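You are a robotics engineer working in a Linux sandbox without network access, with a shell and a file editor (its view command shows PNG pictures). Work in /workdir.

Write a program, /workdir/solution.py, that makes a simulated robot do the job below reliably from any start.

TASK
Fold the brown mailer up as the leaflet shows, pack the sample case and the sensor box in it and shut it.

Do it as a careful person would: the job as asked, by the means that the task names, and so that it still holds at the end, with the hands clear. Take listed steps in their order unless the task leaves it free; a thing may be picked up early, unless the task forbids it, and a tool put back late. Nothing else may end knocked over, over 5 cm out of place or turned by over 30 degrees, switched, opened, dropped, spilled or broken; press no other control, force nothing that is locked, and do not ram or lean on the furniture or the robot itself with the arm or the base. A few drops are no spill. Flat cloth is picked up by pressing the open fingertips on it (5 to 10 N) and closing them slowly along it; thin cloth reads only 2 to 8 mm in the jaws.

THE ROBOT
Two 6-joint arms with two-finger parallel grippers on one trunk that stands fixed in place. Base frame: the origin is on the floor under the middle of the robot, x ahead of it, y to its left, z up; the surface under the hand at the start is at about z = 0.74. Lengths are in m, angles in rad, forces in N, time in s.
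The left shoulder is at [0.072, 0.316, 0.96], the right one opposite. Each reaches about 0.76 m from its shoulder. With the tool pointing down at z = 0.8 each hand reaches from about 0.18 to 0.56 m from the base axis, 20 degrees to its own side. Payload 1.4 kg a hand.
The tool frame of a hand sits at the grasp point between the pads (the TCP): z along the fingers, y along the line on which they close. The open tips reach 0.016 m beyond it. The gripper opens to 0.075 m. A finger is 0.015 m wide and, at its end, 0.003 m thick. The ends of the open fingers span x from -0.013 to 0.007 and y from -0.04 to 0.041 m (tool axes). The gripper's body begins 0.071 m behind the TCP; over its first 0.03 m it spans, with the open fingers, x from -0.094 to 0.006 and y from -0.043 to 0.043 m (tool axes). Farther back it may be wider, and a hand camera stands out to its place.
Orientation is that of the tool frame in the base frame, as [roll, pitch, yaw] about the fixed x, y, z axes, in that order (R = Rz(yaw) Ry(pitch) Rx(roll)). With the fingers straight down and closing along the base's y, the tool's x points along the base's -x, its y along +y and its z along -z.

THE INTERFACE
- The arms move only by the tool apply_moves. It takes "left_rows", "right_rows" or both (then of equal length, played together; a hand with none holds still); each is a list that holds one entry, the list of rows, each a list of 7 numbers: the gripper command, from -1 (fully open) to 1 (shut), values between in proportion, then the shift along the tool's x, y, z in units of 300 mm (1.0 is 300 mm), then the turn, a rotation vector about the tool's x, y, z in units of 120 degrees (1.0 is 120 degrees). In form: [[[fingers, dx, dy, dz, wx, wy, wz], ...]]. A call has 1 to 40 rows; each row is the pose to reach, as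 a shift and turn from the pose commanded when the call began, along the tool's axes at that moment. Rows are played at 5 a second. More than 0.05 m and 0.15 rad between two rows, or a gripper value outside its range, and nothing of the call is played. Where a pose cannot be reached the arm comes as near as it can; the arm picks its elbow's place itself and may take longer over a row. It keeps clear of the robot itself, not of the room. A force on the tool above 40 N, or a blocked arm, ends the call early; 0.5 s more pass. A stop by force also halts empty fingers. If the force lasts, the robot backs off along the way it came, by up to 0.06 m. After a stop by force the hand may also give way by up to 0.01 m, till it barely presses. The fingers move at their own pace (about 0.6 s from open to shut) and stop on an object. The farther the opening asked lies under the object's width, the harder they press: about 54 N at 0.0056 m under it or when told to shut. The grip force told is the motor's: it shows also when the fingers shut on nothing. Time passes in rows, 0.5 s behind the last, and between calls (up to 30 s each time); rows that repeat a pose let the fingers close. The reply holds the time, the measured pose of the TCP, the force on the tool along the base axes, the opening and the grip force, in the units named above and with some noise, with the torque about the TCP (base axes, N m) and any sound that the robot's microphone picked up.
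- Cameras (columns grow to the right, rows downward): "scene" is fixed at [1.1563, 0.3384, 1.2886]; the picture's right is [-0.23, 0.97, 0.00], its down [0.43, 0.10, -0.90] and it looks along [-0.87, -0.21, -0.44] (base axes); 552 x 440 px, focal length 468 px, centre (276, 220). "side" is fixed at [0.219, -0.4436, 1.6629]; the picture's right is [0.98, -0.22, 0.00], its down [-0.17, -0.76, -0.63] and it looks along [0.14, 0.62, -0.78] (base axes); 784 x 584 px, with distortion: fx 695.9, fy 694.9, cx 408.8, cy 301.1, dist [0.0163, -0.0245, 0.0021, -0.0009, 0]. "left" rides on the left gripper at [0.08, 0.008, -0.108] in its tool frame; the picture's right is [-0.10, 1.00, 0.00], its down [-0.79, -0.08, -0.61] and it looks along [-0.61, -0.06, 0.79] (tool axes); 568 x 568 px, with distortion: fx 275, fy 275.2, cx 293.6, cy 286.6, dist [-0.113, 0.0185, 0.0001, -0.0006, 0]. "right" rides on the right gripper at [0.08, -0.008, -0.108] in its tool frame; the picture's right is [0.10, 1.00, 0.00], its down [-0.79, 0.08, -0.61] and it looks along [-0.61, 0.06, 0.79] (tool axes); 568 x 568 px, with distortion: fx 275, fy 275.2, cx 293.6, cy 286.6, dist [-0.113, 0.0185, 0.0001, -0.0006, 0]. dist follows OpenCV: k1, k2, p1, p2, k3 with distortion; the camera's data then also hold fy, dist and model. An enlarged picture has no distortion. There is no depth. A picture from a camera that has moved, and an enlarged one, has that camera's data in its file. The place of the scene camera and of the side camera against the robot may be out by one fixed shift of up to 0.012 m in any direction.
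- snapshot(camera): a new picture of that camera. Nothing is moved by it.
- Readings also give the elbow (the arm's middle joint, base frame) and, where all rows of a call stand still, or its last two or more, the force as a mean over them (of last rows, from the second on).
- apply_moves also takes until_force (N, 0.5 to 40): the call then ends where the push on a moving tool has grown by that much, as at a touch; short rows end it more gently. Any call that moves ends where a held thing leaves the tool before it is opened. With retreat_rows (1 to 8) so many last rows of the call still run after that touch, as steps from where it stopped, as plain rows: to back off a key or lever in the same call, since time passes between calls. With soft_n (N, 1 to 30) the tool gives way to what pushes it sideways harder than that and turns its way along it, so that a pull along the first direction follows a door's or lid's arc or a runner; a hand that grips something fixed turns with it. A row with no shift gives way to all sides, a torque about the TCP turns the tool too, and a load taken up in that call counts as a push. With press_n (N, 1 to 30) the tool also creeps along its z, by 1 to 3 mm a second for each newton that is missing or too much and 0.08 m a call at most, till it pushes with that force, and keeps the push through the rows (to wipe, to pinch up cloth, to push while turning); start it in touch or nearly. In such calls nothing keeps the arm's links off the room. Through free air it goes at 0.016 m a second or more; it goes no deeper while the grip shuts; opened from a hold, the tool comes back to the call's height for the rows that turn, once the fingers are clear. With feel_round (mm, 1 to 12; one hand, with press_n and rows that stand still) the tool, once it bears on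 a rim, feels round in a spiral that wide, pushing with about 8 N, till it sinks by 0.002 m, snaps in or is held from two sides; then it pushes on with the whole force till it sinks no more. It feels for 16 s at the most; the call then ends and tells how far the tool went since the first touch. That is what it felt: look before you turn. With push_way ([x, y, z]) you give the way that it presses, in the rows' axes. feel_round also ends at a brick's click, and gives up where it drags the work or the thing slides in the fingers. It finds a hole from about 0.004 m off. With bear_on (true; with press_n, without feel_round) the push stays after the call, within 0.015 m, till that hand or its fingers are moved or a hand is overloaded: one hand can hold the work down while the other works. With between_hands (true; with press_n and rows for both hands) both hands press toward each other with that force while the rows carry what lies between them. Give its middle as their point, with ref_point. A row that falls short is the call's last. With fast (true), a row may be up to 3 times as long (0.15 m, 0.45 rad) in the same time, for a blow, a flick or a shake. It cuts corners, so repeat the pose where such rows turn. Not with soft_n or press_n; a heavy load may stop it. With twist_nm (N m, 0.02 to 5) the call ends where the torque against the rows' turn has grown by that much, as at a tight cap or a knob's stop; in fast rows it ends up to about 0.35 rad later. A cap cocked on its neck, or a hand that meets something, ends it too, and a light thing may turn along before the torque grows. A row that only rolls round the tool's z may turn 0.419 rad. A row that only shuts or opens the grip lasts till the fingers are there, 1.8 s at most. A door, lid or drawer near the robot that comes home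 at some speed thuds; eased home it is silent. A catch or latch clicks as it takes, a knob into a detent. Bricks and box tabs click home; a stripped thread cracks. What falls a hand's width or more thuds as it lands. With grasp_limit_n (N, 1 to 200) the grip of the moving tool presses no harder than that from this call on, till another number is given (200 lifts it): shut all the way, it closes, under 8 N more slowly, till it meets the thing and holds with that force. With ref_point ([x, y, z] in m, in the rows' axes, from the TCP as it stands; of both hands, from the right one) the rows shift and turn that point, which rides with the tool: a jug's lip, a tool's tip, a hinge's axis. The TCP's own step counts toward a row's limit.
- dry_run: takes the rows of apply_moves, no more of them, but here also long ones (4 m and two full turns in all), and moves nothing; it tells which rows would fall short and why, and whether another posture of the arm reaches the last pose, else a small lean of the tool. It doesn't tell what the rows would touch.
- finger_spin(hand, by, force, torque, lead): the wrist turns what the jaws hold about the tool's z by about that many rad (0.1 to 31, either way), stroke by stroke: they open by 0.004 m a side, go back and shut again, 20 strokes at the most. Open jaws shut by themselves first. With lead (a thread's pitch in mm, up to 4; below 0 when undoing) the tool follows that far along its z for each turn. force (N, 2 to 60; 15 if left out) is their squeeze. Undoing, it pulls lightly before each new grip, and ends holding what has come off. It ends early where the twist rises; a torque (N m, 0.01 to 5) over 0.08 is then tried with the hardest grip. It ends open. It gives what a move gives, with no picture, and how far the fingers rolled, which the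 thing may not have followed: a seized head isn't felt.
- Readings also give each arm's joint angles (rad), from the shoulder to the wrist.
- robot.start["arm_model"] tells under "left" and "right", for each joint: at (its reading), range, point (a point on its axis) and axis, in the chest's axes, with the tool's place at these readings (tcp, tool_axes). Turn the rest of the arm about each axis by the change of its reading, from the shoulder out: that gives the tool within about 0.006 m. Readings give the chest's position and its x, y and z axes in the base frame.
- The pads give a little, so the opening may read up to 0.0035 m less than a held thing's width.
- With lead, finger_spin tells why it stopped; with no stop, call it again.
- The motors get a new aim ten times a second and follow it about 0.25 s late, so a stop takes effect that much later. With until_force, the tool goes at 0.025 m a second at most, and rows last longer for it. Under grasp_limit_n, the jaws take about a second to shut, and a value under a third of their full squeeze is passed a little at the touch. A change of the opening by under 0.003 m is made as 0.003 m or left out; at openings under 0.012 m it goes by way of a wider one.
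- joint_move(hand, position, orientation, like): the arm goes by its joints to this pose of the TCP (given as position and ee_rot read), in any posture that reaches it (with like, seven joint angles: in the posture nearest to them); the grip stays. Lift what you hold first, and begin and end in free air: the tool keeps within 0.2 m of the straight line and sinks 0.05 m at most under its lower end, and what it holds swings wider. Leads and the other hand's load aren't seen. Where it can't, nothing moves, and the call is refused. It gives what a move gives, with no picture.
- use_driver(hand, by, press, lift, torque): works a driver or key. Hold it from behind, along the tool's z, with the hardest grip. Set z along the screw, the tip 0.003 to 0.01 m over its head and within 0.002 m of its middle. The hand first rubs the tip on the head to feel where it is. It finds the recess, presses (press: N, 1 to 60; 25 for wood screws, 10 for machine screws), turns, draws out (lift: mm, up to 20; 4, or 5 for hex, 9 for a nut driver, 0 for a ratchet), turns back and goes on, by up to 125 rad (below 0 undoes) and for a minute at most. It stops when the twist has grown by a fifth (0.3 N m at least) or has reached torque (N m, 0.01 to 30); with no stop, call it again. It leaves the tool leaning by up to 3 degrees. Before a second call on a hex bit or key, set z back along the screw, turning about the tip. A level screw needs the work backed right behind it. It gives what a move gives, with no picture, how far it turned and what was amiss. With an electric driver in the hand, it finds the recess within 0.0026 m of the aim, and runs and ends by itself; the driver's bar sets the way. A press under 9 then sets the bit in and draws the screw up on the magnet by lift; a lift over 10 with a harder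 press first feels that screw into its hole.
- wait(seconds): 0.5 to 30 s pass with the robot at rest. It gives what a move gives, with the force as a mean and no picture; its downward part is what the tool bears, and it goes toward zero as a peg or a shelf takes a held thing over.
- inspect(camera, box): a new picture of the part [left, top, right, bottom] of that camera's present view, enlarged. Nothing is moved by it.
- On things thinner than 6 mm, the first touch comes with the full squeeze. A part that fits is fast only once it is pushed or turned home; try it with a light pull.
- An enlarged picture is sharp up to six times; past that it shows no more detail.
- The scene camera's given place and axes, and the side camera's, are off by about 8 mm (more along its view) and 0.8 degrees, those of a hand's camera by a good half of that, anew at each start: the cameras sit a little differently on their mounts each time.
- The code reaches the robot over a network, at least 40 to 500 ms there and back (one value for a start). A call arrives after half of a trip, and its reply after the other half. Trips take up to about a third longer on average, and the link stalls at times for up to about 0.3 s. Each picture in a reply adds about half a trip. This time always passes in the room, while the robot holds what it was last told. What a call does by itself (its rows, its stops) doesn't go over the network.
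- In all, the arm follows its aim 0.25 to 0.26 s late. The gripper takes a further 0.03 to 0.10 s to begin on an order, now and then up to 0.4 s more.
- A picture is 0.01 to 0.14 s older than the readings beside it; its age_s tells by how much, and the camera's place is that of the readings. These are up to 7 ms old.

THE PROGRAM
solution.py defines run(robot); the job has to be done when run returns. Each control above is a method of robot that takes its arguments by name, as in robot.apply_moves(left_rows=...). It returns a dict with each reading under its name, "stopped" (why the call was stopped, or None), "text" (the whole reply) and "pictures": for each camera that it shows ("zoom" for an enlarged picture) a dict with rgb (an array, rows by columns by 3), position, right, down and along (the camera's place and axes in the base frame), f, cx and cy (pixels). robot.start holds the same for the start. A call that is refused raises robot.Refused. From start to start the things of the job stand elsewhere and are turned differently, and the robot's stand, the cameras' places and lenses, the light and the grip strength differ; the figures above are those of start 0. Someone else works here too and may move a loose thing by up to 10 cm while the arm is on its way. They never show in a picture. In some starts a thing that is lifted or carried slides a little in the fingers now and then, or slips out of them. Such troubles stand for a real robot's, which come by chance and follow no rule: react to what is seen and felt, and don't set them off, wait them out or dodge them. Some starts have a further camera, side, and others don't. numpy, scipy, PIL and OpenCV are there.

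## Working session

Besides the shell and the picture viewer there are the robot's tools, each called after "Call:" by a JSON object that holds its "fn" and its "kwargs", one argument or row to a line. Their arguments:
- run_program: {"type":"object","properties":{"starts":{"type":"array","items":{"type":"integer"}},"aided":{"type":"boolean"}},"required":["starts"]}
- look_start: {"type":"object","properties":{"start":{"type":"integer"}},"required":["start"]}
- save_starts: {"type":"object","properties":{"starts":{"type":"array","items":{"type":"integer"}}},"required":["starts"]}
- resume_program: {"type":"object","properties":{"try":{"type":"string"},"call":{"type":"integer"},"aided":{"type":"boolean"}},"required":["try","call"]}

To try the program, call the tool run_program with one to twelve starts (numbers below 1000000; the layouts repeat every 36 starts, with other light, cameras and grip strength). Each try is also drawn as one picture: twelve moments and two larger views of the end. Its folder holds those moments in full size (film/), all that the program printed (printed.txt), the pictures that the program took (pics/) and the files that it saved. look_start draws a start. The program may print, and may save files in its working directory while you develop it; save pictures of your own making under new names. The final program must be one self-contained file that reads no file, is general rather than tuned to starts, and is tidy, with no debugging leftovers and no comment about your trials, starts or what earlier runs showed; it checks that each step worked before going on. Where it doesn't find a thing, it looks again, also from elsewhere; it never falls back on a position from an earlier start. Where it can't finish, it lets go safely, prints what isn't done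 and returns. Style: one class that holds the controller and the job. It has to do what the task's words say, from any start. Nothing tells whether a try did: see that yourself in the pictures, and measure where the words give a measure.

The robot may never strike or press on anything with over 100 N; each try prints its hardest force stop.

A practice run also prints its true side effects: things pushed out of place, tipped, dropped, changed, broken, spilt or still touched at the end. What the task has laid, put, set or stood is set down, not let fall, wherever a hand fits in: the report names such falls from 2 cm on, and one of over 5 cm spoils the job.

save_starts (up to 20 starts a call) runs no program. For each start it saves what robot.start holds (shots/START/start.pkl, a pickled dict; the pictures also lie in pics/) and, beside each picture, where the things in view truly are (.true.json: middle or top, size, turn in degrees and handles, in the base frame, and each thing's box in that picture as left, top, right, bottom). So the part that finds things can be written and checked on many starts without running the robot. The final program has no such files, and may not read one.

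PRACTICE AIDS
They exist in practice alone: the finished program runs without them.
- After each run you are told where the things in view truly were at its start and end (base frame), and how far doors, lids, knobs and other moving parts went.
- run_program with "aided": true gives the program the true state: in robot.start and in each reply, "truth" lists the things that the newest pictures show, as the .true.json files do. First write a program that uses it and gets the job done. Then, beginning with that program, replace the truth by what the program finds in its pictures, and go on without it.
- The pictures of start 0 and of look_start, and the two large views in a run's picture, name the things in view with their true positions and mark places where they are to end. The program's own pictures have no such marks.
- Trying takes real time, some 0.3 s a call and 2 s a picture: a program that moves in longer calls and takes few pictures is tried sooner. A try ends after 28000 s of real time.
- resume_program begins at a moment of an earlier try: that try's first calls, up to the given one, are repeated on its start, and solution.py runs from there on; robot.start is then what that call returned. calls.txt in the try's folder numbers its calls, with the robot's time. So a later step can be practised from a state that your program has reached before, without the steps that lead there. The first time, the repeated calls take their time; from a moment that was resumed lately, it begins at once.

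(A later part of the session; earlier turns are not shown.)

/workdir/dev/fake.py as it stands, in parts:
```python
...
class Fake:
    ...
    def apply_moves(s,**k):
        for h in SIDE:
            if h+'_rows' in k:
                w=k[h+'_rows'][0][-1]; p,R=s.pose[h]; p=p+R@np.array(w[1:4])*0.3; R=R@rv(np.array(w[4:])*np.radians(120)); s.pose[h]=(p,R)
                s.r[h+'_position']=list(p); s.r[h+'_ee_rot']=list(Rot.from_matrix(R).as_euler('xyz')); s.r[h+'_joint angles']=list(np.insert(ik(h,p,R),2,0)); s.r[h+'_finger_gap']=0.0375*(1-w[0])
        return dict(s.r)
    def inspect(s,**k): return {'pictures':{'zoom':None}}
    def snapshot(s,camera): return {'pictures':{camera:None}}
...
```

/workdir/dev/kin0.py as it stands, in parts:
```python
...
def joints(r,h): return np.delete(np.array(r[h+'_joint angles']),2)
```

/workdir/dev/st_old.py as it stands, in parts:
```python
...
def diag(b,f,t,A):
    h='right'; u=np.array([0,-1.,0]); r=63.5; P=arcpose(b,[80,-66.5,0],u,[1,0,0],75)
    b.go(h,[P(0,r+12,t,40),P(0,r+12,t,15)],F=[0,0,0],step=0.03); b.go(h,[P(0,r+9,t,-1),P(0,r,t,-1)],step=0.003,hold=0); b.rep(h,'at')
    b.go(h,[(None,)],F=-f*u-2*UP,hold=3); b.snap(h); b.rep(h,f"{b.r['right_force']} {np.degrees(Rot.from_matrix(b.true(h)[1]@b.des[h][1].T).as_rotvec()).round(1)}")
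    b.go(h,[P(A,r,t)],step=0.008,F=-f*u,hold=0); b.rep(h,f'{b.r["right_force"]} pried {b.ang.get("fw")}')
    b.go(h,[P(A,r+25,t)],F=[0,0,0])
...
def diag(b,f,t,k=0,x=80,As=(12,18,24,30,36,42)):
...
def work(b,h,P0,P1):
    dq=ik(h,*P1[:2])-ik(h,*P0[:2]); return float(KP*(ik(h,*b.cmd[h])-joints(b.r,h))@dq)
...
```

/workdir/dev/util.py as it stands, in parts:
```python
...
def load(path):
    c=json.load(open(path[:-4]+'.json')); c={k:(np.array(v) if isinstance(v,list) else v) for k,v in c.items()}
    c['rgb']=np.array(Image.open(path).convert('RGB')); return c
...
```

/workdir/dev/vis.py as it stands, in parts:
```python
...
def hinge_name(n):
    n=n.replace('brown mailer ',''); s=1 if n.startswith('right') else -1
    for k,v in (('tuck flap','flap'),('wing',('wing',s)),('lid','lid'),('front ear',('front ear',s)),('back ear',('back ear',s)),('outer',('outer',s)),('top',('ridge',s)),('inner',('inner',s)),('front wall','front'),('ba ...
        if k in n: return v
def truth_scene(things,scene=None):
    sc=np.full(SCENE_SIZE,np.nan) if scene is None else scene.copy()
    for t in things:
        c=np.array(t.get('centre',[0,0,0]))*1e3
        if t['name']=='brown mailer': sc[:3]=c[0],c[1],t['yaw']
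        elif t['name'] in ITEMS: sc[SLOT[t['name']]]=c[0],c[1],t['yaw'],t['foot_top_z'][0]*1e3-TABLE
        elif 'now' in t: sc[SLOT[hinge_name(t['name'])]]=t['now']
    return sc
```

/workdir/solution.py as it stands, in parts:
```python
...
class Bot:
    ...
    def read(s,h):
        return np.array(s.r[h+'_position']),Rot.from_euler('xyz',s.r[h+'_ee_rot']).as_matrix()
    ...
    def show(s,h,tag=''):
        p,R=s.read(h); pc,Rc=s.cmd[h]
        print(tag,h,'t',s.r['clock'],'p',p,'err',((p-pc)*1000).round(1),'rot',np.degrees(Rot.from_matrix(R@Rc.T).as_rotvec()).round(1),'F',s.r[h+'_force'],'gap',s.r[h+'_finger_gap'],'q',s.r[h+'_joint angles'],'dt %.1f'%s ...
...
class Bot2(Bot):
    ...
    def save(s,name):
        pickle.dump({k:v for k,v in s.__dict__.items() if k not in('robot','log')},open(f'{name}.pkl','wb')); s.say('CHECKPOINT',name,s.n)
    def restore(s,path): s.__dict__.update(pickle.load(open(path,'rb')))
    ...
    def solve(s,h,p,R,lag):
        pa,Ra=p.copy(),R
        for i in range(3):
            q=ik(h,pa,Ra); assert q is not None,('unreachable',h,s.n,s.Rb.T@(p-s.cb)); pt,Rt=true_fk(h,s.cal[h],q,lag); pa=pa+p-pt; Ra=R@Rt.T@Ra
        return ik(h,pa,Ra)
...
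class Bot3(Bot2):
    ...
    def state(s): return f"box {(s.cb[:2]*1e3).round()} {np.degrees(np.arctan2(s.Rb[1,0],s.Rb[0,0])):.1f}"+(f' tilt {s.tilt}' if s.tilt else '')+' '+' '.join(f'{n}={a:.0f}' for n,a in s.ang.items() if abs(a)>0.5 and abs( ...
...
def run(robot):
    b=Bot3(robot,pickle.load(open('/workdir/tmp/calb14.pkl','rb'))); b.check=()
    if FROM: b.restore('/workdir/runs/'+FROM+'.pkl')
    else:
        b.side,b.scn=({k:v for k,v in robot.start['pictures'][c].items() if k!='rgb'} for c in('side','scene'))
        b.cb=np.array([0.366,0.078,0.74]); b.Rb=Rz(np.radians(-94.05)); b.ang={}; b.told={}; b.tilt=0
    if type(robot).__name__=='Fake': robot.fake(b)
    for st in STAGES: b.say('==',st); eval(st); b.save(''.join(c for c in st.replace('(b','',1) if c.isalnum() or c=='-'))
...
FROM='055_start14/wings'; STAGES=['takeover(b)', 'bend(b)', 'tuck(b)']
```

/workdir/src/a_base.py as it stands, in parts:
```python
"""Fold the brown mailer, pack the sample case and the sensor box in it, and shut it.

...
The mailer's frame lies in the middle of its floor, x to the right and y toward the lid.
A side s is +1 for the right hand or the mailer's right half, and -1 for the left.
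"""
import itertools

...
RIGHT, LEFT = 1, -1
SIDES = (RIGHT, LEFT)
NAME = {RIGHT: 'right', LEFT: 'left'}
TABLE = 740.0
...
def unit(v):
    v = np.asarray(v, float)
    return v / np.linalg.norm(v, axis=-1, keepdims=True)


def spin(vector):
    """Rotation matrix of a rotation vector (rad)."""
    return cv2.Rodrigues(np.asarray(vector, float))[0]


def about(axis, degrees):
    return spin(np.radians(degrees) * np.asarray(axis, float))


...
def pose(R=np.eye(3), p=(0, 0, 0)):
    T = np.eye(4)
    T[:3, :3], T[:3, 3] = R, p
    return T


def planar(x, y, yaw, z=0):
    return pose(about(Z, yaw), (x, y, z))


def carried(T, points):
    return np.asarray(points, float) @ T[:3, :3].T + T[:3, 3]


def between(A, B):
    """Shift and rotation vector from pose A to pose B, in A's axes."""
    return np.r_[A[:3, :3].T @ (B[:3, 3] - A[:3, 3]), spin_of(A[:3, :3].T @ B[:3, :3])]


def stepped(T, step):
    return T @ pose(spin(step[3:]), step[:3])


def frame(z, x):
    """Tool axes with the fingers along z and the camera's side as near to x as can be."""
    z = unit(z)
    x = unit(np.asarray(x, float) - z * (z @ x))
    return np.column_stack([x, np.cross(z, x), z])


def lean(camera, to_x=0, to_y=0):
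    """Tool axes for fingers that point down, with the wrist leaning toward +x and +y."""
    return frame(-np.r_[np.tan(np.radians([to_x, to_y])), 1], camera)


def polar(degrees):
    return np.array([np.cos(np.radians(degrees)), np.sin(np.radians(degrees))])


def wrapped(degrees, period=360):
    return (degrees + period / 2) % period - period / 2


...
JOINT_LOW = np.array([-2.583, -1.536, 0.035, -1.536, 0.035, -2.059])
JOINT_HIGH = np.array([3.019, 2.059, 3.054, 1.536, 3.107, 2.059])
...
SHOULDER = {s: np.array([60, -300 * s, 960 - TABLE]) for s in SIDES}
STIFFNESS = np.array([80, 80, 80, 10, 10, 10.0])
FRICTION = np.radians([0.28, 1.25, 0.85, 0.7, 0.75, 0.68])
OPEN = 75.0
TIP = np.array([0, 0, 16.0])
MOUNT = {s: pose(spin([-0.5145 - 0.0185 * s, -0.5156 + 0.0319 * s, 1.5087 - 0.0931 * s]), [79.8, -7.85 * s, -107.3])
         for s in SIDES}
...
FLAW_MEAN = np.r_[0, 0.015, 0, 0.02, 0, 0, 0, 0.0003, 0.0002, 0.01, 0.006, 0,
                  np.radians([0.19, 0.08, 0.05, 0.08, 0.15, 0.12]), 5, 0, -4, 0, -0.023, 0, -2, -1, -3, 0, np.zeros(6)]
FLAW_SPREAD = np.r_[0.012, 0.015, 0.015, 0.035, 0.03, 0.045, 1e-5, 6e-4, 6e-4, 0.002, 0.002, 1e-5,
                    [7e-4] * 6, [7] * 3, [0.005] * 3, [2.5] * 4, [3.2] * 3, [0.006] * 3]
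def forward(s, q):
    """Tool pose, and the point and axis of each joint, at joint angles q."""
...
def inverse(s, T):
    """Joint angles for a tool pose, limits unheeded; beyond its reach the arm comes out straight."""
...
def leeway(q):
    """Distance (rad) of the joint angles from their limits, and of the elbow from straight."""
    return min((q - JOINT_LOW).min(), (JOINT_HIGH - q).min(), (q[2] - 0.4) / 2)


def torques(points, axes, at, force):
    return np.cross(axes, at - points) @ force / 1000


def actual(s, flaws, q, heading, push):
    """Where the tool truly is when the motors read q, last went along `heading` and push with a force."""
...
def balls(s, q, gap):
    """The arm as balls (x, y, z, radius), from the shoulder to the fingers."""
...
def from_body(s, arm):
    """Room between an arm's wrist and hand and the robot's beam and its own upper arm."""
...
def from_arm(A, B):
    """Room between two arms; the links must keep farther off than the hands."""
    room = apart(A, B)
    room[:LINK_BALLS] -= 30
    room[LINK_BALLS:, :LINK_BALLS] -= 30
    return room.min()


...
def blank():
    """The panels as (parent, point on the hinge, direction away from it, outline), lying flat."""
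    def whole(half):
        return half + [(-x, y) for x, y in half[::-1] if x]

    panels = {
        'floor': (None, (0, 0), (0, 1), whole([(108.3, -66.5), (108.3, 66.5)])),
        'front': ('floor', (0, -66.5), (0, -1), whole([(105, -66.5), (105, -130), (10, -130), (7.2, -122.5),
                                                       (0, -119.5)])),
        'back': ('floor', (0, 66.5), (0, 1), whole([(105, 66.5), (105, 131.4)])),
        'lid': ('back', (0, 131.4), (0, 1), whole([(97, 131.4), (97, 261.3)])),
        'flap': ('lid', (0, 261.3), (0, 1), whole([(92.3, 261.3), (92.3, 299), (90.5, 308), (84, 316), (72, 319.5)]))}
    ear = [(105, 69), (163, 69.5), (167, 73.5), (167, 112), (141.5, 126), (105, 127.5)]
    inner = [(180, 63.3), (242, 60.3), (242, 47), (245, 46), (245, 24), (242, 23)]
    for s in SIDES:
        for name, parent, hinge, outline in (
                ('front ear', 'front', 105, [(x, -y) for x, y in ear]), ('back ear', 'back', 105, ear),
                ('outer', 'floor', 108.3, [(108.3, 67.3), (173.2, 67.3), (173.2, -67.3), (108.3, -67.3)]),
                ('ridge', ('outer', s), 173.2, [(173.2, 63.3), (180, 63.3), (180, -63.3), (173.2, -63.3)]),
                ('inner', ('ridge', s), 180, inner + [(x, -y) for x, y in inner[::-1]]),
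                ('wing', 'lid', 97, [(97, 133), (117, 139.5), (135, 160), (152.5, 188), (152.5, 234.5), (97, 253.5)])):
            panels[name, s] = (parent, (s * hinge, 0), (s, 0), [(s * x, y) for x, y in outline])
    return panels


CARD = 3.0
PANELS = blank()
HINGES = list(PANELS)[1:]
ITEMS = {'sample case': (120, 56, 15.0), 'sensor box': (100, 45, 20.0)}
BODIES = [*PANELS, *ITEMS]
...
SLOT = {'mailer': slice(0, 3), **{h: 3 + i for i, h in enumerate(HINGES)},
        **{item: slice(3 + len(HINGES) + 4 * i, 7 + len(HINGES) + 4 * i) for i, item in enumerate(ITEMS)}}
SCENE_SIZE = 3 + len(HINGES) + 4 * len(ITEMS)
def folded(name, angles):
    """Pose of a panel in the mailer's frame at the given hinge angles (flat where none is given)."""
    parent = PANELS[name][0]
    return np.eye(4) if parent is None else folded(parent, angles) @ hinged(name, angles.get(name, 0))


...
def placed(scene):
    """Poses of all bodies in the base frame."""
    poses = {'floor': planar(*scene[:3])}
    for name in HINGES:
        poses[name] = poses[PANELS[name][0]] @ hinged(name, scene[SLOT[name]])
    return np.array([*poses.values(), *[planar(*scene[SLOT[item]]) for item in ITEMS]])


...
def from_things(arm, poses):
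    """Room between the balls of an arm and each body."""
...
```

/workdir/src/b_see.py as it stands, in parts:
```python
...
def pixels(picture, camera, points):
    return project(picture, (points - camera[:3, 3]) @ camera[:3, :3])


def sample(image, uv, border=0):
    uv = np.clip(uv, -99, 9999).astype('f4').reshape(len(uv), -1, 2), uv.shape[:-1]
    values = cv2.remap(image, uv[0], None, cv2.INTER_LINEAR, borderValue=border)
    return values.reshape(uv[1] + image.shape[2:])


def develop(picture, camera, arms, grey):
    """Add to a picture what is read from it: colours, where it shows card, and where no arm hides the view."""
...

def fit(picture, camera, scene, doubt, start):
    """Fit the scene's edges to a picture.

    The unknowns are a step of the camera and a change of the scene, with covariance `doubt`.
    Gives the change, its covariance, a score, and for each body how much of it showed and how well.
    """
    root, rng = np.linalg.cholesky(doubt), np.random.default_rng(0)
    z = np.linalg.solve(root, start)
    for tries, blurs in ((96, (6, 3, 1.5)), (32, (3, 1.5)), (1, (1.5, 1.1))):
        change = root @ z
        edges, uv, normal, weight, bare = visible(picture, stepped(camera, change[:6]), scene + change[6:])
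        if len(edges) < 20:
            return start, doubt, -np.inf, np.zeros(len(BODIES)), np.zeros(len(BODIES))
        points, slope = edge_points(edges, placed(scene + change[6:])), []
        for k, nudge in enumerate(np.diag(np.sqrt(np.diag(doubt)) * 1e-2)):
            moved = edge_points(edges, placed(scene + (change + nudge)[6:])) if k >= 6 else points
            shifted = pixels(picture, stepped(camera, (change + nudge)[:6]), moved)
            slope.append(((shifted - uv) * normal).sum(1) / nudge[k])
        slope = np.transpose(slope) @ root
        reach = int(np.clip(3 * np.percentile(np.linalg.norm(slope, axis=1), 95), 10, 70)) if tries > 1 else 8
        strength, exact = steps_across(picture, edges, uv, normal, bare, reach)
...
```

```bash
cd /workdir; cat >> src/b_see.py <<'P'
def grid(*ranges):
    return np.array(list(itertools.product(*ranges)), float)


def colours(picture, camera):
    """Maps (0 to 1) of the colours that the things have, bright ones judged against the table."""
    red_green, green_blue = picture['tint'].transpose(2, 0, 1)
    light, card = picture['light'].mean(2), picture['card']
    spots = pixels(picture, camera, grid(range(300, 660, 15), range(-380, 460, 15), [0]))
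    bare = sample(light, spots)[(sample(picture['clear'], spots) > 0.99) & (sample(card, spots) < 0.1)]
    bright = np.clip((light / (np.median(bare) if len(bare) > 20 else 120) - 1.3) / 0.15, 0, 1)
    maps = {'card': card, 'white': bright * (1 - card) * (red_green + green_blue > -0.15),
            'blue': (-red_green - green_blue - 0.15) / 0.1, 'red': (red_green - np.maximum(green_blue, 0) - 0.15) / 0.1,
            'green': (np.minimum(-red_green, 2 * green_blue + 0.03) - 0.03) / 0.05}
    return {name: np.clip(image, 0, 1).astype('f4') for name, image in maps.items()}


def marks(thing, scene):
    """Points of a thing with the colour they should show (weight above 0) or should not."""
    if thing == 'sample case':
        rim = np.vstack([grid((-54, 0, 54), (-22, 22), [15]), grid((-54, 0, 54), (-14, 14), [15])])
        return [(rim, 'blue', 0.6), (grid((15, 30, 45), (-12, 12), [19]), 'red', 0.4)]
    if thing == 'sensor box':
        ring = np.vstack([grid((-40, 0, 40), (-48, 48), [0]), grid((-76, 76), (-20, 20), [0])])
        return [(grid(range(-44, 45, 22), (-19, -8, 3), [20]), 'white', 0.7),
                (grid(range(-44, 45, 22), (13, 19), [20]), 'green', 0.5), (ring, 'white', -0.7)]
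    angles = {name: scene[SLOT[name]] for name in HINGES}
    points = []
    for name, (_, _, _, outline) in PANELS.items():
        corners = cv2.convexHull(np.array(outline, 'f4'))[:, 0]
        corners = corners - 7 * unit(corners - corners.mean(0))
        points.extend(carried(folded(name, angles), np.c_[corners, np.full(len(corners), CARD / 2)]))
    return [(np.array(points), 'card', 1)]


def hunt(views, marked, middle, spread):
    """The x, y and yaw within `spread` of `middle` at which the marks fit the views best, and how well."""
    def score(places):
        cos, sin = polar(places[:, 2:])
        total = 0
        for points, colour, weight in marked:
            x, y, z = points.T
            world = np.stack([places[:, :1] + cos * x - sin * y, places[:, 1:2] + sin * x + cos * y, z + 0 * cos], -1)
            found = seen = 0
            for picture, camera, maps in views:
                uv = pixels(picture, camera, world.astype('f4'))
                clear = sample(picture['clear'], uv)
                found, seen = found + clear * sample(maps[colour], uv), seen + clear
            total = total + weight * ((found + 0.03) / (seen + 0.1)).mean(1)
        return total

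    rng = np.random.default_rng(0)
    places = middle + rng.uniform(-1, 1, (8000, 3)) * spread
    for size in (16, 9, 5, 2.5):
        best = places[np.argsort(-score(places))[:int(6 * size)]]
        places = np.vstack([best, np.repeat(best, 25, 0) + rng.normal(size=(25 * len(best), 3)) * [size, size, size / 2]])
    scores = score(places)
    return places[scores.argmax()], scores.max()


def apex(picture, uv):
    """Pixel of the fingertip that is expected near uv, if it stands out against card."""
    left, top = np.rint(uv).astype(int) - 32
    window = cv2.resize(picture['rgb'][top:top + 76, left:left + 64, 0], None, fx=4, fy=4, interpolation=cv2.INTER_CUBIC)
    dark, light = np.percentile(window, [3, 75])
    count, labels = cv2.connectedComponents((window < (dark + light) / 2).astype('u1'))
    if light - dark < 70 or not labels[-1].any():
        return None
    finger = labels == np.bincount(labels[-1])[1:].argmax() + 1
    first = np.argmax(finger.sum(1) > 6)
    widths = finger[first:first + 48].sum(1) / 4
    if first == 0 or len(widths) < 48 or not (5 < widths[16] < 12 and 12 < widths[47] < 22):
        return None
    return np.array([left + (np.nonzero(finger[first:first + 8])[1].mean() + 0.5) / 4 - 0.5, top + first / 4 - 0.5])


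P
cat > src/c_ctl.py <<'P'
# ---------------------------------------------------------------- the robot at work

FLAWS = {RIGHT: slice(0, 34), LEFT: slice(34, 68)}
SCENE = slice(68, 68 + SCENE_SIZE)
TOWARD_ROBOT = -Y
NO_PUSH = np.zeros(3)


class Packer:
    """Drives the two arms, tracks the mailer through the hand cameras and does the job."""

    def __init__(self, robot):
        self.robot, self.reply = robot, robot.start
        self.state = np.r_[FLAW_MEAN, FLAW_MEAN, np.zeros(SCENE_SIZE)]
        self.cov = np.diag(np.r_[FLAW_SPREAD, FLAW_SPREAD, np.full(SCENE_SIZE, 0.01)] ** 2)
        self.sent = {s: self.read_pose(s) for s in SIDES}
        self.joints = {s: self.read_joints(s) for s in SIDES}
        self.gap = {s: self.read_gap(s) for s in SIDES}
        self.heading = {s: np.zeros(6) for s in SIDES}
        self.push = {s: NO_PUSH for s in SIDES}
        self.adrift, self.grey, self.heard = set(), {}, ''
        for item in ITEMS:
            self.forget(item)

    # ------------------------------------------------------------ readings and what is believed

    def read_pose(self, s):
        roll, pitch, yaw = self.reply[NAME[s] + '_ee_rot']
        return pose(spin(yaw * Z) @ spin(pitch * Y) @ spin(roll * X),
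                    1000 * np.array(self.reply[NAME[s] + '_position']) - TABLE * Z)

    def read_joints(self, s):
        return np.delete(self.reply[NAME[s] + '_joint angles'], 2)

    def read_gap(self, s):
        return 1000 * self.reply[NAME[s] + '_finger_gap']

    def tool(self, s, flaws=None):
        """Where the tool is."""
        q = self.read_joints(s)
        heading = np.tanh((inverse(s, self.sent[s]) - q) / 0.004)
        return actual(s, self.state[FLAWS[s]] if flaws is None else flaws, q, heading, self.push[s])

    def aim(self, s):
        """Where the tool is meant to be."""
        return actual(s, self.state[FLAWS[s]], self.joints[s], self.heading[s], self.push[s])

    def camera(self, s, flaws=None):
        flaws = self.state[FLAWS[s]] if flaws is None else flaws
        return self.tool(s, flaws) @ stepped(MOUNT[s], flaws[28:])

    @property
    def scene(self):
        return self.state[SCENE]

    @property
    def box(self):
        return planar(*self.scene[:3])

    def value(self, name):
        return self.scene[SLOT[name]].copy()

    def believe(self, name, value, spread):
        """Start afresh on a hinge angle or a thing's place."""
        index = np.atleast_1d(np.arange(len(self.state))[SCENE][SLOT[name]])
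        self.cov[index] = self.cov[:, index] = 0
        self.state[index], self.cov[index, index] = value, np.square(spread)

    def doubt(self, name, spread):
        index = np.arange(len(self.state))[SCENE][SLOT[name]]
        self.cov[index, index] += np.square(spread)

    def forget(self, item):
        self.believe(item, (-2000, 0, 0, -2000), 0.01)

    # ------------------------------------------------------------ moving

    def posture(self, s, T, heading=np.zeros(6), push=NO_PUSH):
        """The joint readings at which the tool truly has pose T."""
        asked = T
        for _ in range(2):
            q = inverse(s, asked)
            asked = forward(s, q)[0] @ np.linalg.inv(actual(s, self.state[FLAWS[s]], q, heading, push)) @ T
        return inverse(s, asked)

    def room(self, s, q, gap):
        """Least room between an arm at joint angles q and the robot or the table."""
        arm = balls(s, q, gap)
        return min(from_body(s, arm), from_arm(arm, balls(-s, self.joints[-s], self.gap[-s])))

    def reachable(self, s, T, gap, slack=0.04):
        q = self.posture(s, T)
        return leeway(q) > slack and self.room(s, q, gap) > 14

    def headroom(self, s, q, gap):
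        """Least room between an arm and anything known."""
        arm = balls(s, q, gap)
        arm[:, :3] = carried(actual(s, self.state[FLAWS[s]], q, np.zeros(6), NO_PUSH) @ np.linalg.inv(forward(s, q)[0]),
                             arm[:, :3])
        return min(self.room(s, q, gap), (arm[:, 2] - arm[:, 3]).min(), from_things(arm, placed(self.scene)).min())

    def move(self, ways, push=None, step=20, turn=5, hold=1, **options):
        """Lead the hands through their waypoints (tool pose, gap), `step` mm and `turn` degrees a row at most.

        The joints are soft, so each row is sent ahead of its pose by the joints' friction and by
        what makes the hand push with the force (N, in the mailer's axes) given for it.
        """
        count, here = max(map(len, ways.values())), {s: self.aim(s) for s in ways}
        paths = {s: [] for s in ways}
        for k in range(count):
            goals = {s: way[min(k, len(way) - 1)] for s, way in ways.items()}
            legs = {s: between(here[s], goals[s][0]) for s in ways}
            n = int(max(max(np.linalg.norm(d[:3]) / step, np.degrees(np.linalg.norm(d[3:])) / turn)
                        for d in legs.values())) + 1
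            for s, (T, gap) in goals.items():
                paths[s] += [(stepped(here[s], legs[s] * j / n), gap) for j in range(1, n + 1)]
                here[s] = T
        rows = {s: [] for s in ways}
        for s, path in paths.items():
            before = self.push[s]
            after = self.box[:3, :3] @ push[s] if push and push.get(s) is not None else before
            for k, (T, gap) in enumerate(path + path[-1:] * hold):
                self.push[s] = before + (after - before) * min(1, (k + 1) / min(3, len(path) + hold))
                q = np.clip(self.posture(s, T, self.heading[s], self.push[s]), JOINT_LOW + 0.01, JOINT_HIGH - 0.01)
                self.heading[s] = np.clip(self.heading[s] + (q - self.joints[s]) / 0.004, -1, 1)
                self.joints[s] = q
                nominal, points, axes = forward(s, q)
                q = q + self.heading[s] * FRICTION + torques(points, axes, nominal[:3, 3], self.push[s]) / STIFFNESS
                rows[s].append((forward(s, np.clip(q, JOINT_LOW + 0.008, JOINT_HIGH - 0.008))[0], gap))
        self.play(rows, options)

    def play(self, rows, options):
        """Send poses as rows, split as the robot asks, and go on where a call ends because the fingers came off."""
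        rows = {s: list(way) for s, way in rows.items()}
        while rows[min(rows)]:
            here, batch, done = dict(self.sent), {s: [] for s in rows}, []
            for k in range(len(rows[min(rows)])):
                legs = {s: between(here[s], way[k][0]) for s, way in rows.items()}
                n = int(max(max(np.linalg.norm(d[:3]) / 48, np.linalg.norm(d[3:]) / 0.145) for d in legs.values())) + 1
                if len(done) + n > 40:
                    break
                done += [k] * (n - 1) + [k + 1]
                for s, way in rows.items():
                    for j in range(1, n + 1):
                        d = between(self.sent[s], stepped(here[s], legs[s] * j / n))
                        batch[s].append(np.r_[1 - 2 * way[k][1] / OPEN, d[:3] / 300, d[3:] / np.radians(120)].tolist())
                    here[s] = way[k][0]
            self.reply = self.robot.apply_moves(**{NAME[s] + '_rows': [batch[s]] for s in rows}, **options)
            text, stopped = self.reply['text'], self.reply['stopped']
            self.heard += ''.join(re.findall('heard:.*', text))
            row = re.search(r'stopped in row (\d+)', text)
            played = max(1, done[min(int(row[1]), len(done)) - 1]) if stopped and row else done[-1]
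            for s, way in rows.items():
                self.sent[s], self.gap[s] = self.read_pose(s) if stopped else here[s], way[played - 1][1]
                del way[:min(played, len(way) - 1) if stopped else played]
                if f'{NAME[s]} hand out of reach' in text:
                    self.adrift.add(s)
            if stopped and 'left the tool' not in text:
                for s in rows:
                    self.joints[s], self.push[s] = self.read_joints(s), NO_PUSH
                self.adrift.update(rows)
                raise RuntimeError('a hand met something: ' + str(stopped))

    def go(self, s, *way, push=None, **options):
        self.move({s: way}, {s: push}, **options)

    def at(self, point, R, gap, tip=TIP):
        """The waypoint that has the tool's point `tip` at a point of the mailer's frame, with the tool's axes R."""
        return self.box @ pose(R, np.asarray(point, float) - R @ tip), gap

    def by(self, s, shift=(0, 0, 0), gap=None, back=0):
        """The waypoint that is shifted from the present one in the mailer's axes, and drawn back along the fingers."""
        T = pose(p=self.box[:3, :3] @ shift) @ self.aim(s) @ pose(p=-back * Z)
        return T, self.gap[s] if gap is None else gap

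    def press(self, s, push, hold=3):
        self.go(s, self.by(s), push=push, hold=hold)

    def grip(self, s, gap, hold=3, push=None, **options):
        self.go(s, self.by(s, gap=gap), push=push, hold=hold, **options)

    def route(self, s, goal, gap):
        """Joint angles along the roomiest short way to a posture, and the room that it lacks."""
        start, wide = self.joints[s], max(gap, self.gap[s])
        wanted = min(18, self.headroom(s, start, wide) - 2, self.headroom(s, goal, wide) - 2)
        rest = self.posture(s, self.rest(s)[0])

        def raised(q, height):
            return np.clip(inverse(s, pose(p=height * Z) @ forward(s, q)[0]), JOINT_LOW + 0.03, JOINT_HIGH - 0.03)

        tried = []
        for vias in ([], [raised(start, 50)], [raised(goal, 50)], [raised(start, 60), raised(goal, 60)],
                     [raised(start, 130), raised(goal, 130)], [rest], [raised(start, 70), rest, raised(goal, 70)]):
            stops = [start, *vias, goal]
            path = [q for a, b in zip(stops[:-1], stops[1:])
                    for q in np.linspace(a, b, int(abs((b - a) * [15, 15, 15, 11, 11, 9]).max()) + 2)[1:]]
            tried.append((path, max(0, wanted - min(self.headroom(s, q, wide) for q in path))))
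            if not tried[-1][1]:
                break
        return min(tried, key=lambda entry: entry[1])

    def travel(self, s, waypoint, *then, step=45, **options):
        """Go through free air to a waypoint, and straight on through any further ones."""
        T, gap = waypoint
        path, _ = self.route(s, np.clip(self.posture(s, T), JOINT_LOW + 0.01, JOINT_HIGH - 0.01), gap)
        way = [(actual(s, self.state[FLAWS[s]], q, np.zeros(6), NO_PUSH), gap) for q in path[:-1]]
        self.go(s, *way, waypoint, *then, push=NO_PUSH, step=step, turn=8, **options)

    @staticmethod
    def viewpoint(s, eye, target, roll=0, gap=OPEN):
        """The waypoint at which the hand's camera is at `eye` and has `target` in the free part of its picture."""
        sight = np.subtract(target, eye)
        R = frame(sight, about(Z, roll) @ ((SHOULDER[s] - eye) * [1, 1, 0])) @ about(Y, 12)
        return pose(R, eye - R @ MOUNT[s][:3, 3]), gap

    def rest(self, s, gap=OPEN):
        return self.viewpoint(s, np.array([290, -330 * s, 330]), (390, -190 * s, 0), gap=gap)

    def retire(self, s):
        """Take a hand out of the way; if the robot has lost track of its aim, set that anew."""
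        self.travel(s, self.rest(s, self.gap[s]))
        if s in self.adrift:
            R, p = self.sent[s][:3, :3], self.sent[s][:3, 3]
            angles = [np.arctan2(R[2, 1], R[2, 2]), -np.arcsin(R[2, 0]), np.arctan2(R[1, 0], R[0, 0])]
            self.reply = self.robot.joint_move(hand=NAME[s], position=((p + TABLE * Z) / 1000).tolist(),
                                               orientation=[float(a) for a in angles])
            self.adrift.remove(s)

    # ------------------------------------------------------------ looking

    def shoot(self, s):
        """A picture from a hand's camera, with the arms masked out."""
        self.reply = self.robot.snapshot(camera=NAME[s])
        picture = dict(self.reply['pictures'][NAME[s]])
        if s not in self.grey:
            light = picture['rgb'][::3, ::3].reshape(-1, 3) + 40.0
            self.grey[s] = np.median(np.log(light[:, :2] / light[:, 1:]), 0).astype('f4')
        arms = []
        for t in SIDES:
            arms.append(balls(t, self.read_joints(t), self.read_gap(t)))
            arms[-1][:, :3] = carried(self.tool(t) @ np.linalg.inv(self.read_pose(t)), arms[-1][:, :3])
        develop(picture, self.camera(s), np.vstack(arms), self.grey[s])
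        return picture

    def sensitivity(self, s, measure):
        """How a measure, given as a function of one arm's flaws, changes with the whole state."""
        flaws, slope = self.state[FLAWS[s]], np.zeros((len(measure(self.state[FLAWS[s]])), len(self.state)))
        slope[:, FLAWS[s]] = np.transpose([(measure(flaws + d) - measure(flaws - d)) / (2 * d.sum())
                                           for d in np.diag(FLAW_SPREAD / 10)])
        return slope

    def look(self, s, *guesses, picture=None):
        """Fit the scene to a new picture, starting from each guess at some angles, and take up what it tells.

        Gives for each body the share of its edges found, or None where too little of it was in view.
        """
        picture, camera = picture or self.shoot(s), self.camera(s)
        slope = np.vstack([self.sensitivity(s, lambda flaws: between(camera, self.camera(s, flaws))),
                           np.eye(len(self.state))[SCENE]])
        wobble = np.r_[[0.8] * 3, [0.004] * 3, np.zeros(SCENE_SIZE)] * (1 + np.linalg.norm(self.push[s]) / 8)
        doubt, fits = slope @ self.cov @ slope.T + np.diag(wobble ** 2), []
        for guess in guesses or [{}]:
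            scene = self.scene.copy()
            for name, value in guess.items():
                scene[SLOT[name]] = value
            fits.append((*fit(picture, camera, scene, doubt), scene))
        change, left, _, shown, quality, scene = max(fits, key=lambda entry: entry[2])
        found = shown @ quality / max(shown.sum(), 1)
        if found > 0.45:
            gain = self.cov @ np.linalg.solve(doubt, slope).T
            self.state[SCENE] = scene
            self.state += gain @ change
            self.cov -= gain @ (doubt - left) @ gain.T
            self.cov = (self.cov + self.cov.T) / 2
        seen = {name: share if amount > 6 and found > 0.45 else None for name, amount, share in zip(BODIES, shown, quality)}
        seen['mailer'] = shown[:len(PANELS)] @ quality[:len(PANELS)] / max(shown[:len(PANELS)].sum(), 40)
        return seen

    def find_fingertips(self, s, picture):
        """Learn how the camera sits on the hand from where the open fingertips show."""
        found = 0
        for finger in SIDES:
            tip = np.array([[6, finger * (self.read_gap(s) / 2 + 1.2), 15.7]])

            def pixel(flaws):
                return pixels(picture, stepped(MOUNT[s], flaws[28:]), tip)[0]

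            expected = pixel(self.state[FLAWS[s]])
            seen = apex(picture, expected)
            if seen is not None:
                slope = self.sensitivity(s, pixel)
                spread = slope @ self.cov @ slope.T + 0.7 ** 2 * np.eye(2)
                if (seen - expected) @ np.linalg.solve(spread, seen - expected) < 25:
                    gain = self.cov @ np.linalg.solve(spread, slope).T
                    self.state += gain @ (seen - expected)
                    self.cov -= gain @ spread @ gain.T
                    found += 1
        return found

P
sed -i 's/^import itertools$/import itertools\nimport re/' src/a_base.py
python3 - <<'P'
s=open('/workdir/src/b_see.py').read()
s=s.replace("def fit(picture, camera, scene, doubt, start):","def fit(picture, camera, scene, doubt):").replace("z = np.linalg.solve(root, start)","z = np.zeros(len(doubt))").replace("return start, doubt, -np.inf","return 0 * z, doubt, -np.inf")
open('/workdir/src/b_see.py','w').write(s)
P
cat > src/d_job.py <<'P'
    # ------------------------------------------------------------ finding things

    def view(self, s):
        picture = self.shoot(s)
        return picture, self.camera(s), colours(picture, self.camera(s))

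    def overview(self):
        """Views of the whole table from both hands."""
        views = []
        for s in sorted(SIDES, key=lambda t: self.route(t, self.posture(t, self.rest(t)[0]), OPEN)[1]):
            self.travel(s, self.rest(s))
        for s in SIDES:
            for eye, target in (((330, -300, 380), (540, -330, 0)), ((340, -170, 380), (560, -30, 0)),
                                ((330, -170, 380), (370, -30, 0))):
                self.travel(s, self.viewpoint(s, np.multiply(eye, (1, s, 1)), np.multiply(target, (1, s, 1))))
                views.append(self.view(s))
            self.retire(s)
        return views

    def calibrate(self, s, count):
        """Look at the flat blank in varied postures, to learn where the hand and its camera truly are."""
        rng, middle, offers = np.random.default_rng(0), carried(self.box, (0, 60, 0)), []
        while len(offers) < 40:
            R = lean(np.r_[polar(rng.uniform(0, 360)), 0], rng.uniform(-35, 5), -s * rng.uniform(-10, 40))
            sight = R @ unit(TIP - MOUNT[s][:3, 3] + 15 * X)
            T = pose(R, middle - sight * rng.uniform(230, 330) - R @ MOUNT[s][:3, 3])
            q = self.posture(s, T)
            if leeway(q) > 0.08 and self.headroom(s, q, OPEN) > 30:
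                offers.append((T, q))
        chosen = [offers[0]]
        while len(chosen) < count:
            chosen.append(max(offers, key=lambda offer: min(np.linalg.norm(offer[1] - q) for _, q in chosen)))
        while chosen:
            T, _ = chosen.pop(int(np.argmin([abs(q - self.joints[s]).max() for _, q in chosen])))
            self.travel(s, (T, OPEN))
            picture = self.shoot(s)
            self.find_fingertips(s, picture)
            self.look(s, picture=picture)
        self.retire(s)

    def survey(self):
        self.views = views = self.overview()
        place, score = hunt(views, marks('mailer', self.scene), (420, 50, 0), (240, 380, 180))
        self.believe('mailer', place, (12, 12, 3))
        self.note('mailer', place, score)
        for item in ITEMS:
            self.note(item, *hunt(views, marks(item, self.scene), (480, 50, 0), (330, 640, 180)))
        for s in SIDES:
            self.calibrate(s, 10)

P
cat > src/z_end.py <<'P'

def run(robot):
    Packer(robot).work()
P
cat > dev/harness.py <<'P'

# ================= development harness (not part of the final program)
import pickle,os,time,traceback,json
np.set_printoptions(precision=1,suppress=True,linewidth=200)
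def hinge_name(n):
    n=n.replace('brown mailer ',''); s=1 if n.startswith('right') else -1
    for k,v in (('tuck flap','flap'),('wing',('wing',s)),('lid','lid'),('front ear',('front ear',s)),('back ear',('back ear',s)),('outer',('outer',s)),('top',('ridge',s)),('inner',('inner',s)),('front wall','front'),('back wall','back')):
        if k in n: return v
def short(n): return n[:5] if isinstance(n,str) else 'rl'[n[1]<0]+''.join(w[0] for w in n[0].split())
def truth_scene(things,scene=None):
    sc=np.full(SCENE_SIZE,np.nan) if scene is None else scene.copy()
    for t in things:
        c=np.array(t.get('centre',[0,0,0]))*1e3
        if t['name']=='brown mailer': sc[:3]=c[0],c[1],t['yaw']
        elif t['name'] in ITEMS: sc[SLOT[t['name']]]=c[0],c[1],t['yaw'],t['foot_top_z'][0]*1e3-TABLE
        elif 'now' in t: sc[SLOT[hinge_name(t['name'])]]=t['now']
    return sc
class Spy:
    def __init__(s,robot,dev): s.robot=robot; s.dev=dev; s.start=robot.start
    def __getattr__(s,name):
        def call(**k):
            d=s.dev; d.n+=1; r=getattr(s.robot,name)(**k)
            for l in r['text'].split('\n'):
                if l.startswith(('stopped','heard','left hand','right hand')): d.note('   >',l[:200])
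            return r
        return call
class Dev(Packer):
    def __init__(s,robot):
        s.log=open('log.txt','a'); s.n=0; s.told={}; s.bias=None; s.cheat=False
        Packer.__init__(s,Spy(robot,s))
    def note(s,*a): print(s.n,*[round(float(x),2) if isinstance(x,(float,np.floating)) else x for x in a],file=s.log,flush=True)
    def save(s,name):
        d={k:v for k,v in s.__dict__.items() if k not in('robot','log','views')}; d['reply']={k:v for k,v in s.reply.items() if k!='pictures'}
        pickle.dump(d,open(f'{name}.pkl','wb')); s.note('CHECKPOINT',name,'t',s.reply['clock'],'real %.0f'%(time.time()-T0),'cpu %.0f'%time.process_time())
    def shoot(s,h):
        p=Packer.shoot(s,h); s.shot={k:v for k,v in s.reply.items() if k!='pictures'}; s.shotn=s.n
        s.before=dict(h=h,n=s.n,reply=s.shot,pic={k:v for k,v in p.items() if k not in('light','tint','card','clear','rgb')},jpg=cv2.imencode('.png',p['rgb'])[1],**{k:pickle.loads(pickle.dumps(getattr(s,k))) for k in('state','cov','sent','push','grey','joints','gap','heading')})
        os.makedirs('looks',exist_ok=True); pickle.dump(s.before,open(f'looks/{s.n:04d}.pkl','wb')); return p
    def look(s,h,*g,picture=None,**k):
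        picture=picture or s.shoot(h); c0=s.camera(h); b0=s.box; s.before.update(state=s.state.copy(),cov=s.cov.copy(),guesses=g,kw=k)
        seen=Packer.look(s,h,*g,picture=picture,**k); s.before.update(after=s.state.copy()); pickle.dump(s.before,open(f'looks/{s.shotn:04d}.pkl','wb'))
        tr=truth_scene(s.shot.get('truth',[])); sc=s.scene; txt=[]
        tip=lambda c,b:carried(np.linalg.inv(b)@c@np.linalg.inv(MOUNT[h]),TIP)
        txt.append(f'd{tip(s.camera(h),s.box)-tip(c0,b0)} box{sc[:3]}')
        if np.isfinite(tr[0]):
            e=sc[:3]-tr[:3]; e[2]=wrapped(e[2]); txt.append(f'e{e}')
        for n in HINGES:
            i=SLOT[n]; bad=abs(sc[i]-tr[i])>3
            if bad or abs(sc[i]-s.told.get(n,0))>2.5: txt.append(f'{short(n)}={sc[i]:.0f}'+(f'!{tr[i]:.0f}' if bad else '')+(f'({seen[n]:.1f})' if seen[n] is not None else '(-)')); s.told[n]=sc[i]
        for n in ITEMS:
            i=SLOT[n]
            if sc[i][0]>0 and seen[n] is not None and (np.linalg.norm(sc[i]-s.told.get(n,0))>1.5):
                e=(sc[i]-tr[i])[:3]; e[2]=wrapped(e[2],180); txt.append(f'{short(n)}{sc[i][:3]}({seen[n]:.1f})'+(f'e{e}' if np.isfinite(e[0]) else '')); s.told[n]=sc[i].copy()
        s.note('look',NAME[h][0],'%.2f'%seen['mailer'],*txt); return seen
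    def play(s,rows,options):
        n=len(rows[min(rows)]); worst={}
        for k in range(n):
            A={h:balls(h,inverse(h,rows[h][k][0] if h in rows else s.sent[h]),rows[h][k][1] if h in rows else s.gap[h]) for h in SIDES}
            worst['arms']=min(worst.get('arms',99),from_arm(A[1],A[-1])+4)
            for h in rows: worst['body']=min(worst.get('body',99),from_body(h,A[h])); worst['limit']=min(worst.get('limit',99),1000*leeway(inverse(h,rows[h][k][0]))+1)
        bad={k:round(v) for k,v in worst.items() if v<10}
        if bad: s.note('TIGHT',[NAME[h] for h in rows],bad)
        Packer.play(s,rows,options)
    def route(s,h,goal,gap):
        r=Packer.route(s,h,goal,gap)
        if r[1]>5: s.note('ROUTE lacks',NAME[h],r[1])
        return r
    def find_fingertips(s,h,p):
        k=Packer.find_fingertips(s,h,p); s.note('tips',k,s.state[FLAWS[h]][28:31]); return k
    def rep(s,h,tag=''):
        e=s.box[:3,:3].T@(carried(s.tool(h),TIP)-carried(s.aim(h),TIP)); tr=truth_scene(s.reply.get('truth',[]))
        s.note(tag,NAME[h][0],'err',e,'gap %.1f'%s.read_gap(h),*([f'true box{tr[:3]}'] if np.isfinite(tr[0]) else []),*[f'{short(n)}:{tr[SLOT[n]]:.0f}' for n in HINGES if abs(tr[SLOT[n]]-s.told.get(n,0))>3])
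T0=time.time()
def run(robot):
    cv2.setNumThreads(1)
    b=Dev(robot)
    if FROM: b.__dict__.update(pickle.load(open('/workdir/runs/'+FROM+'.pkl','rb')))
    try:
        for st in STAGES:
            b.note('==',st); eval('b.'+st); b.save(''.join(c for c in st if c.isalnum() or c in '-_'))
    except Exception:
        b.note(traceback.format_exc()[-900:]); print(traceback.format_exc()[-300:])
P
cat > dev/mk.sh <<'P'
# usage: sh dev/mk.sh "run/checkpoint" "stage()" ...
F=$1; shift
(echo "import os; os.environ['OMP_NUM_THREADS']=os.environ['OPENBLAS_NUM_THREADS']='1'"; cat src/[a-y]_*.py src/z_end.py dev/harness.py) > solution.py
python3 - "$F" "$@" >> solution.py <<'Q'
import sys; print('FROM=%r; STAGES=%r'%(sys.argv[1],sys.argv[2:]))
Q
python3 -m py_compile solution.py
[ -n "$F" ] && python3 -c "import pickle;print('resume at call',pickle.load(open('/workdir/runs/$F.pkl','rb'))['n'])"
true
P
mkdir -p old; mv dev/lib*.py dev/kin0.py dev/col0.py dev/st*.py dev/e?.py dev/flat0.py dev/fake.py dev/util.py old/
sh dev/mk.sh "" "survey()" "adrift.add(1)" "retire(1)" "travel(1,b.rest(1))" "rep(1)"
```

```text
(no output)
```

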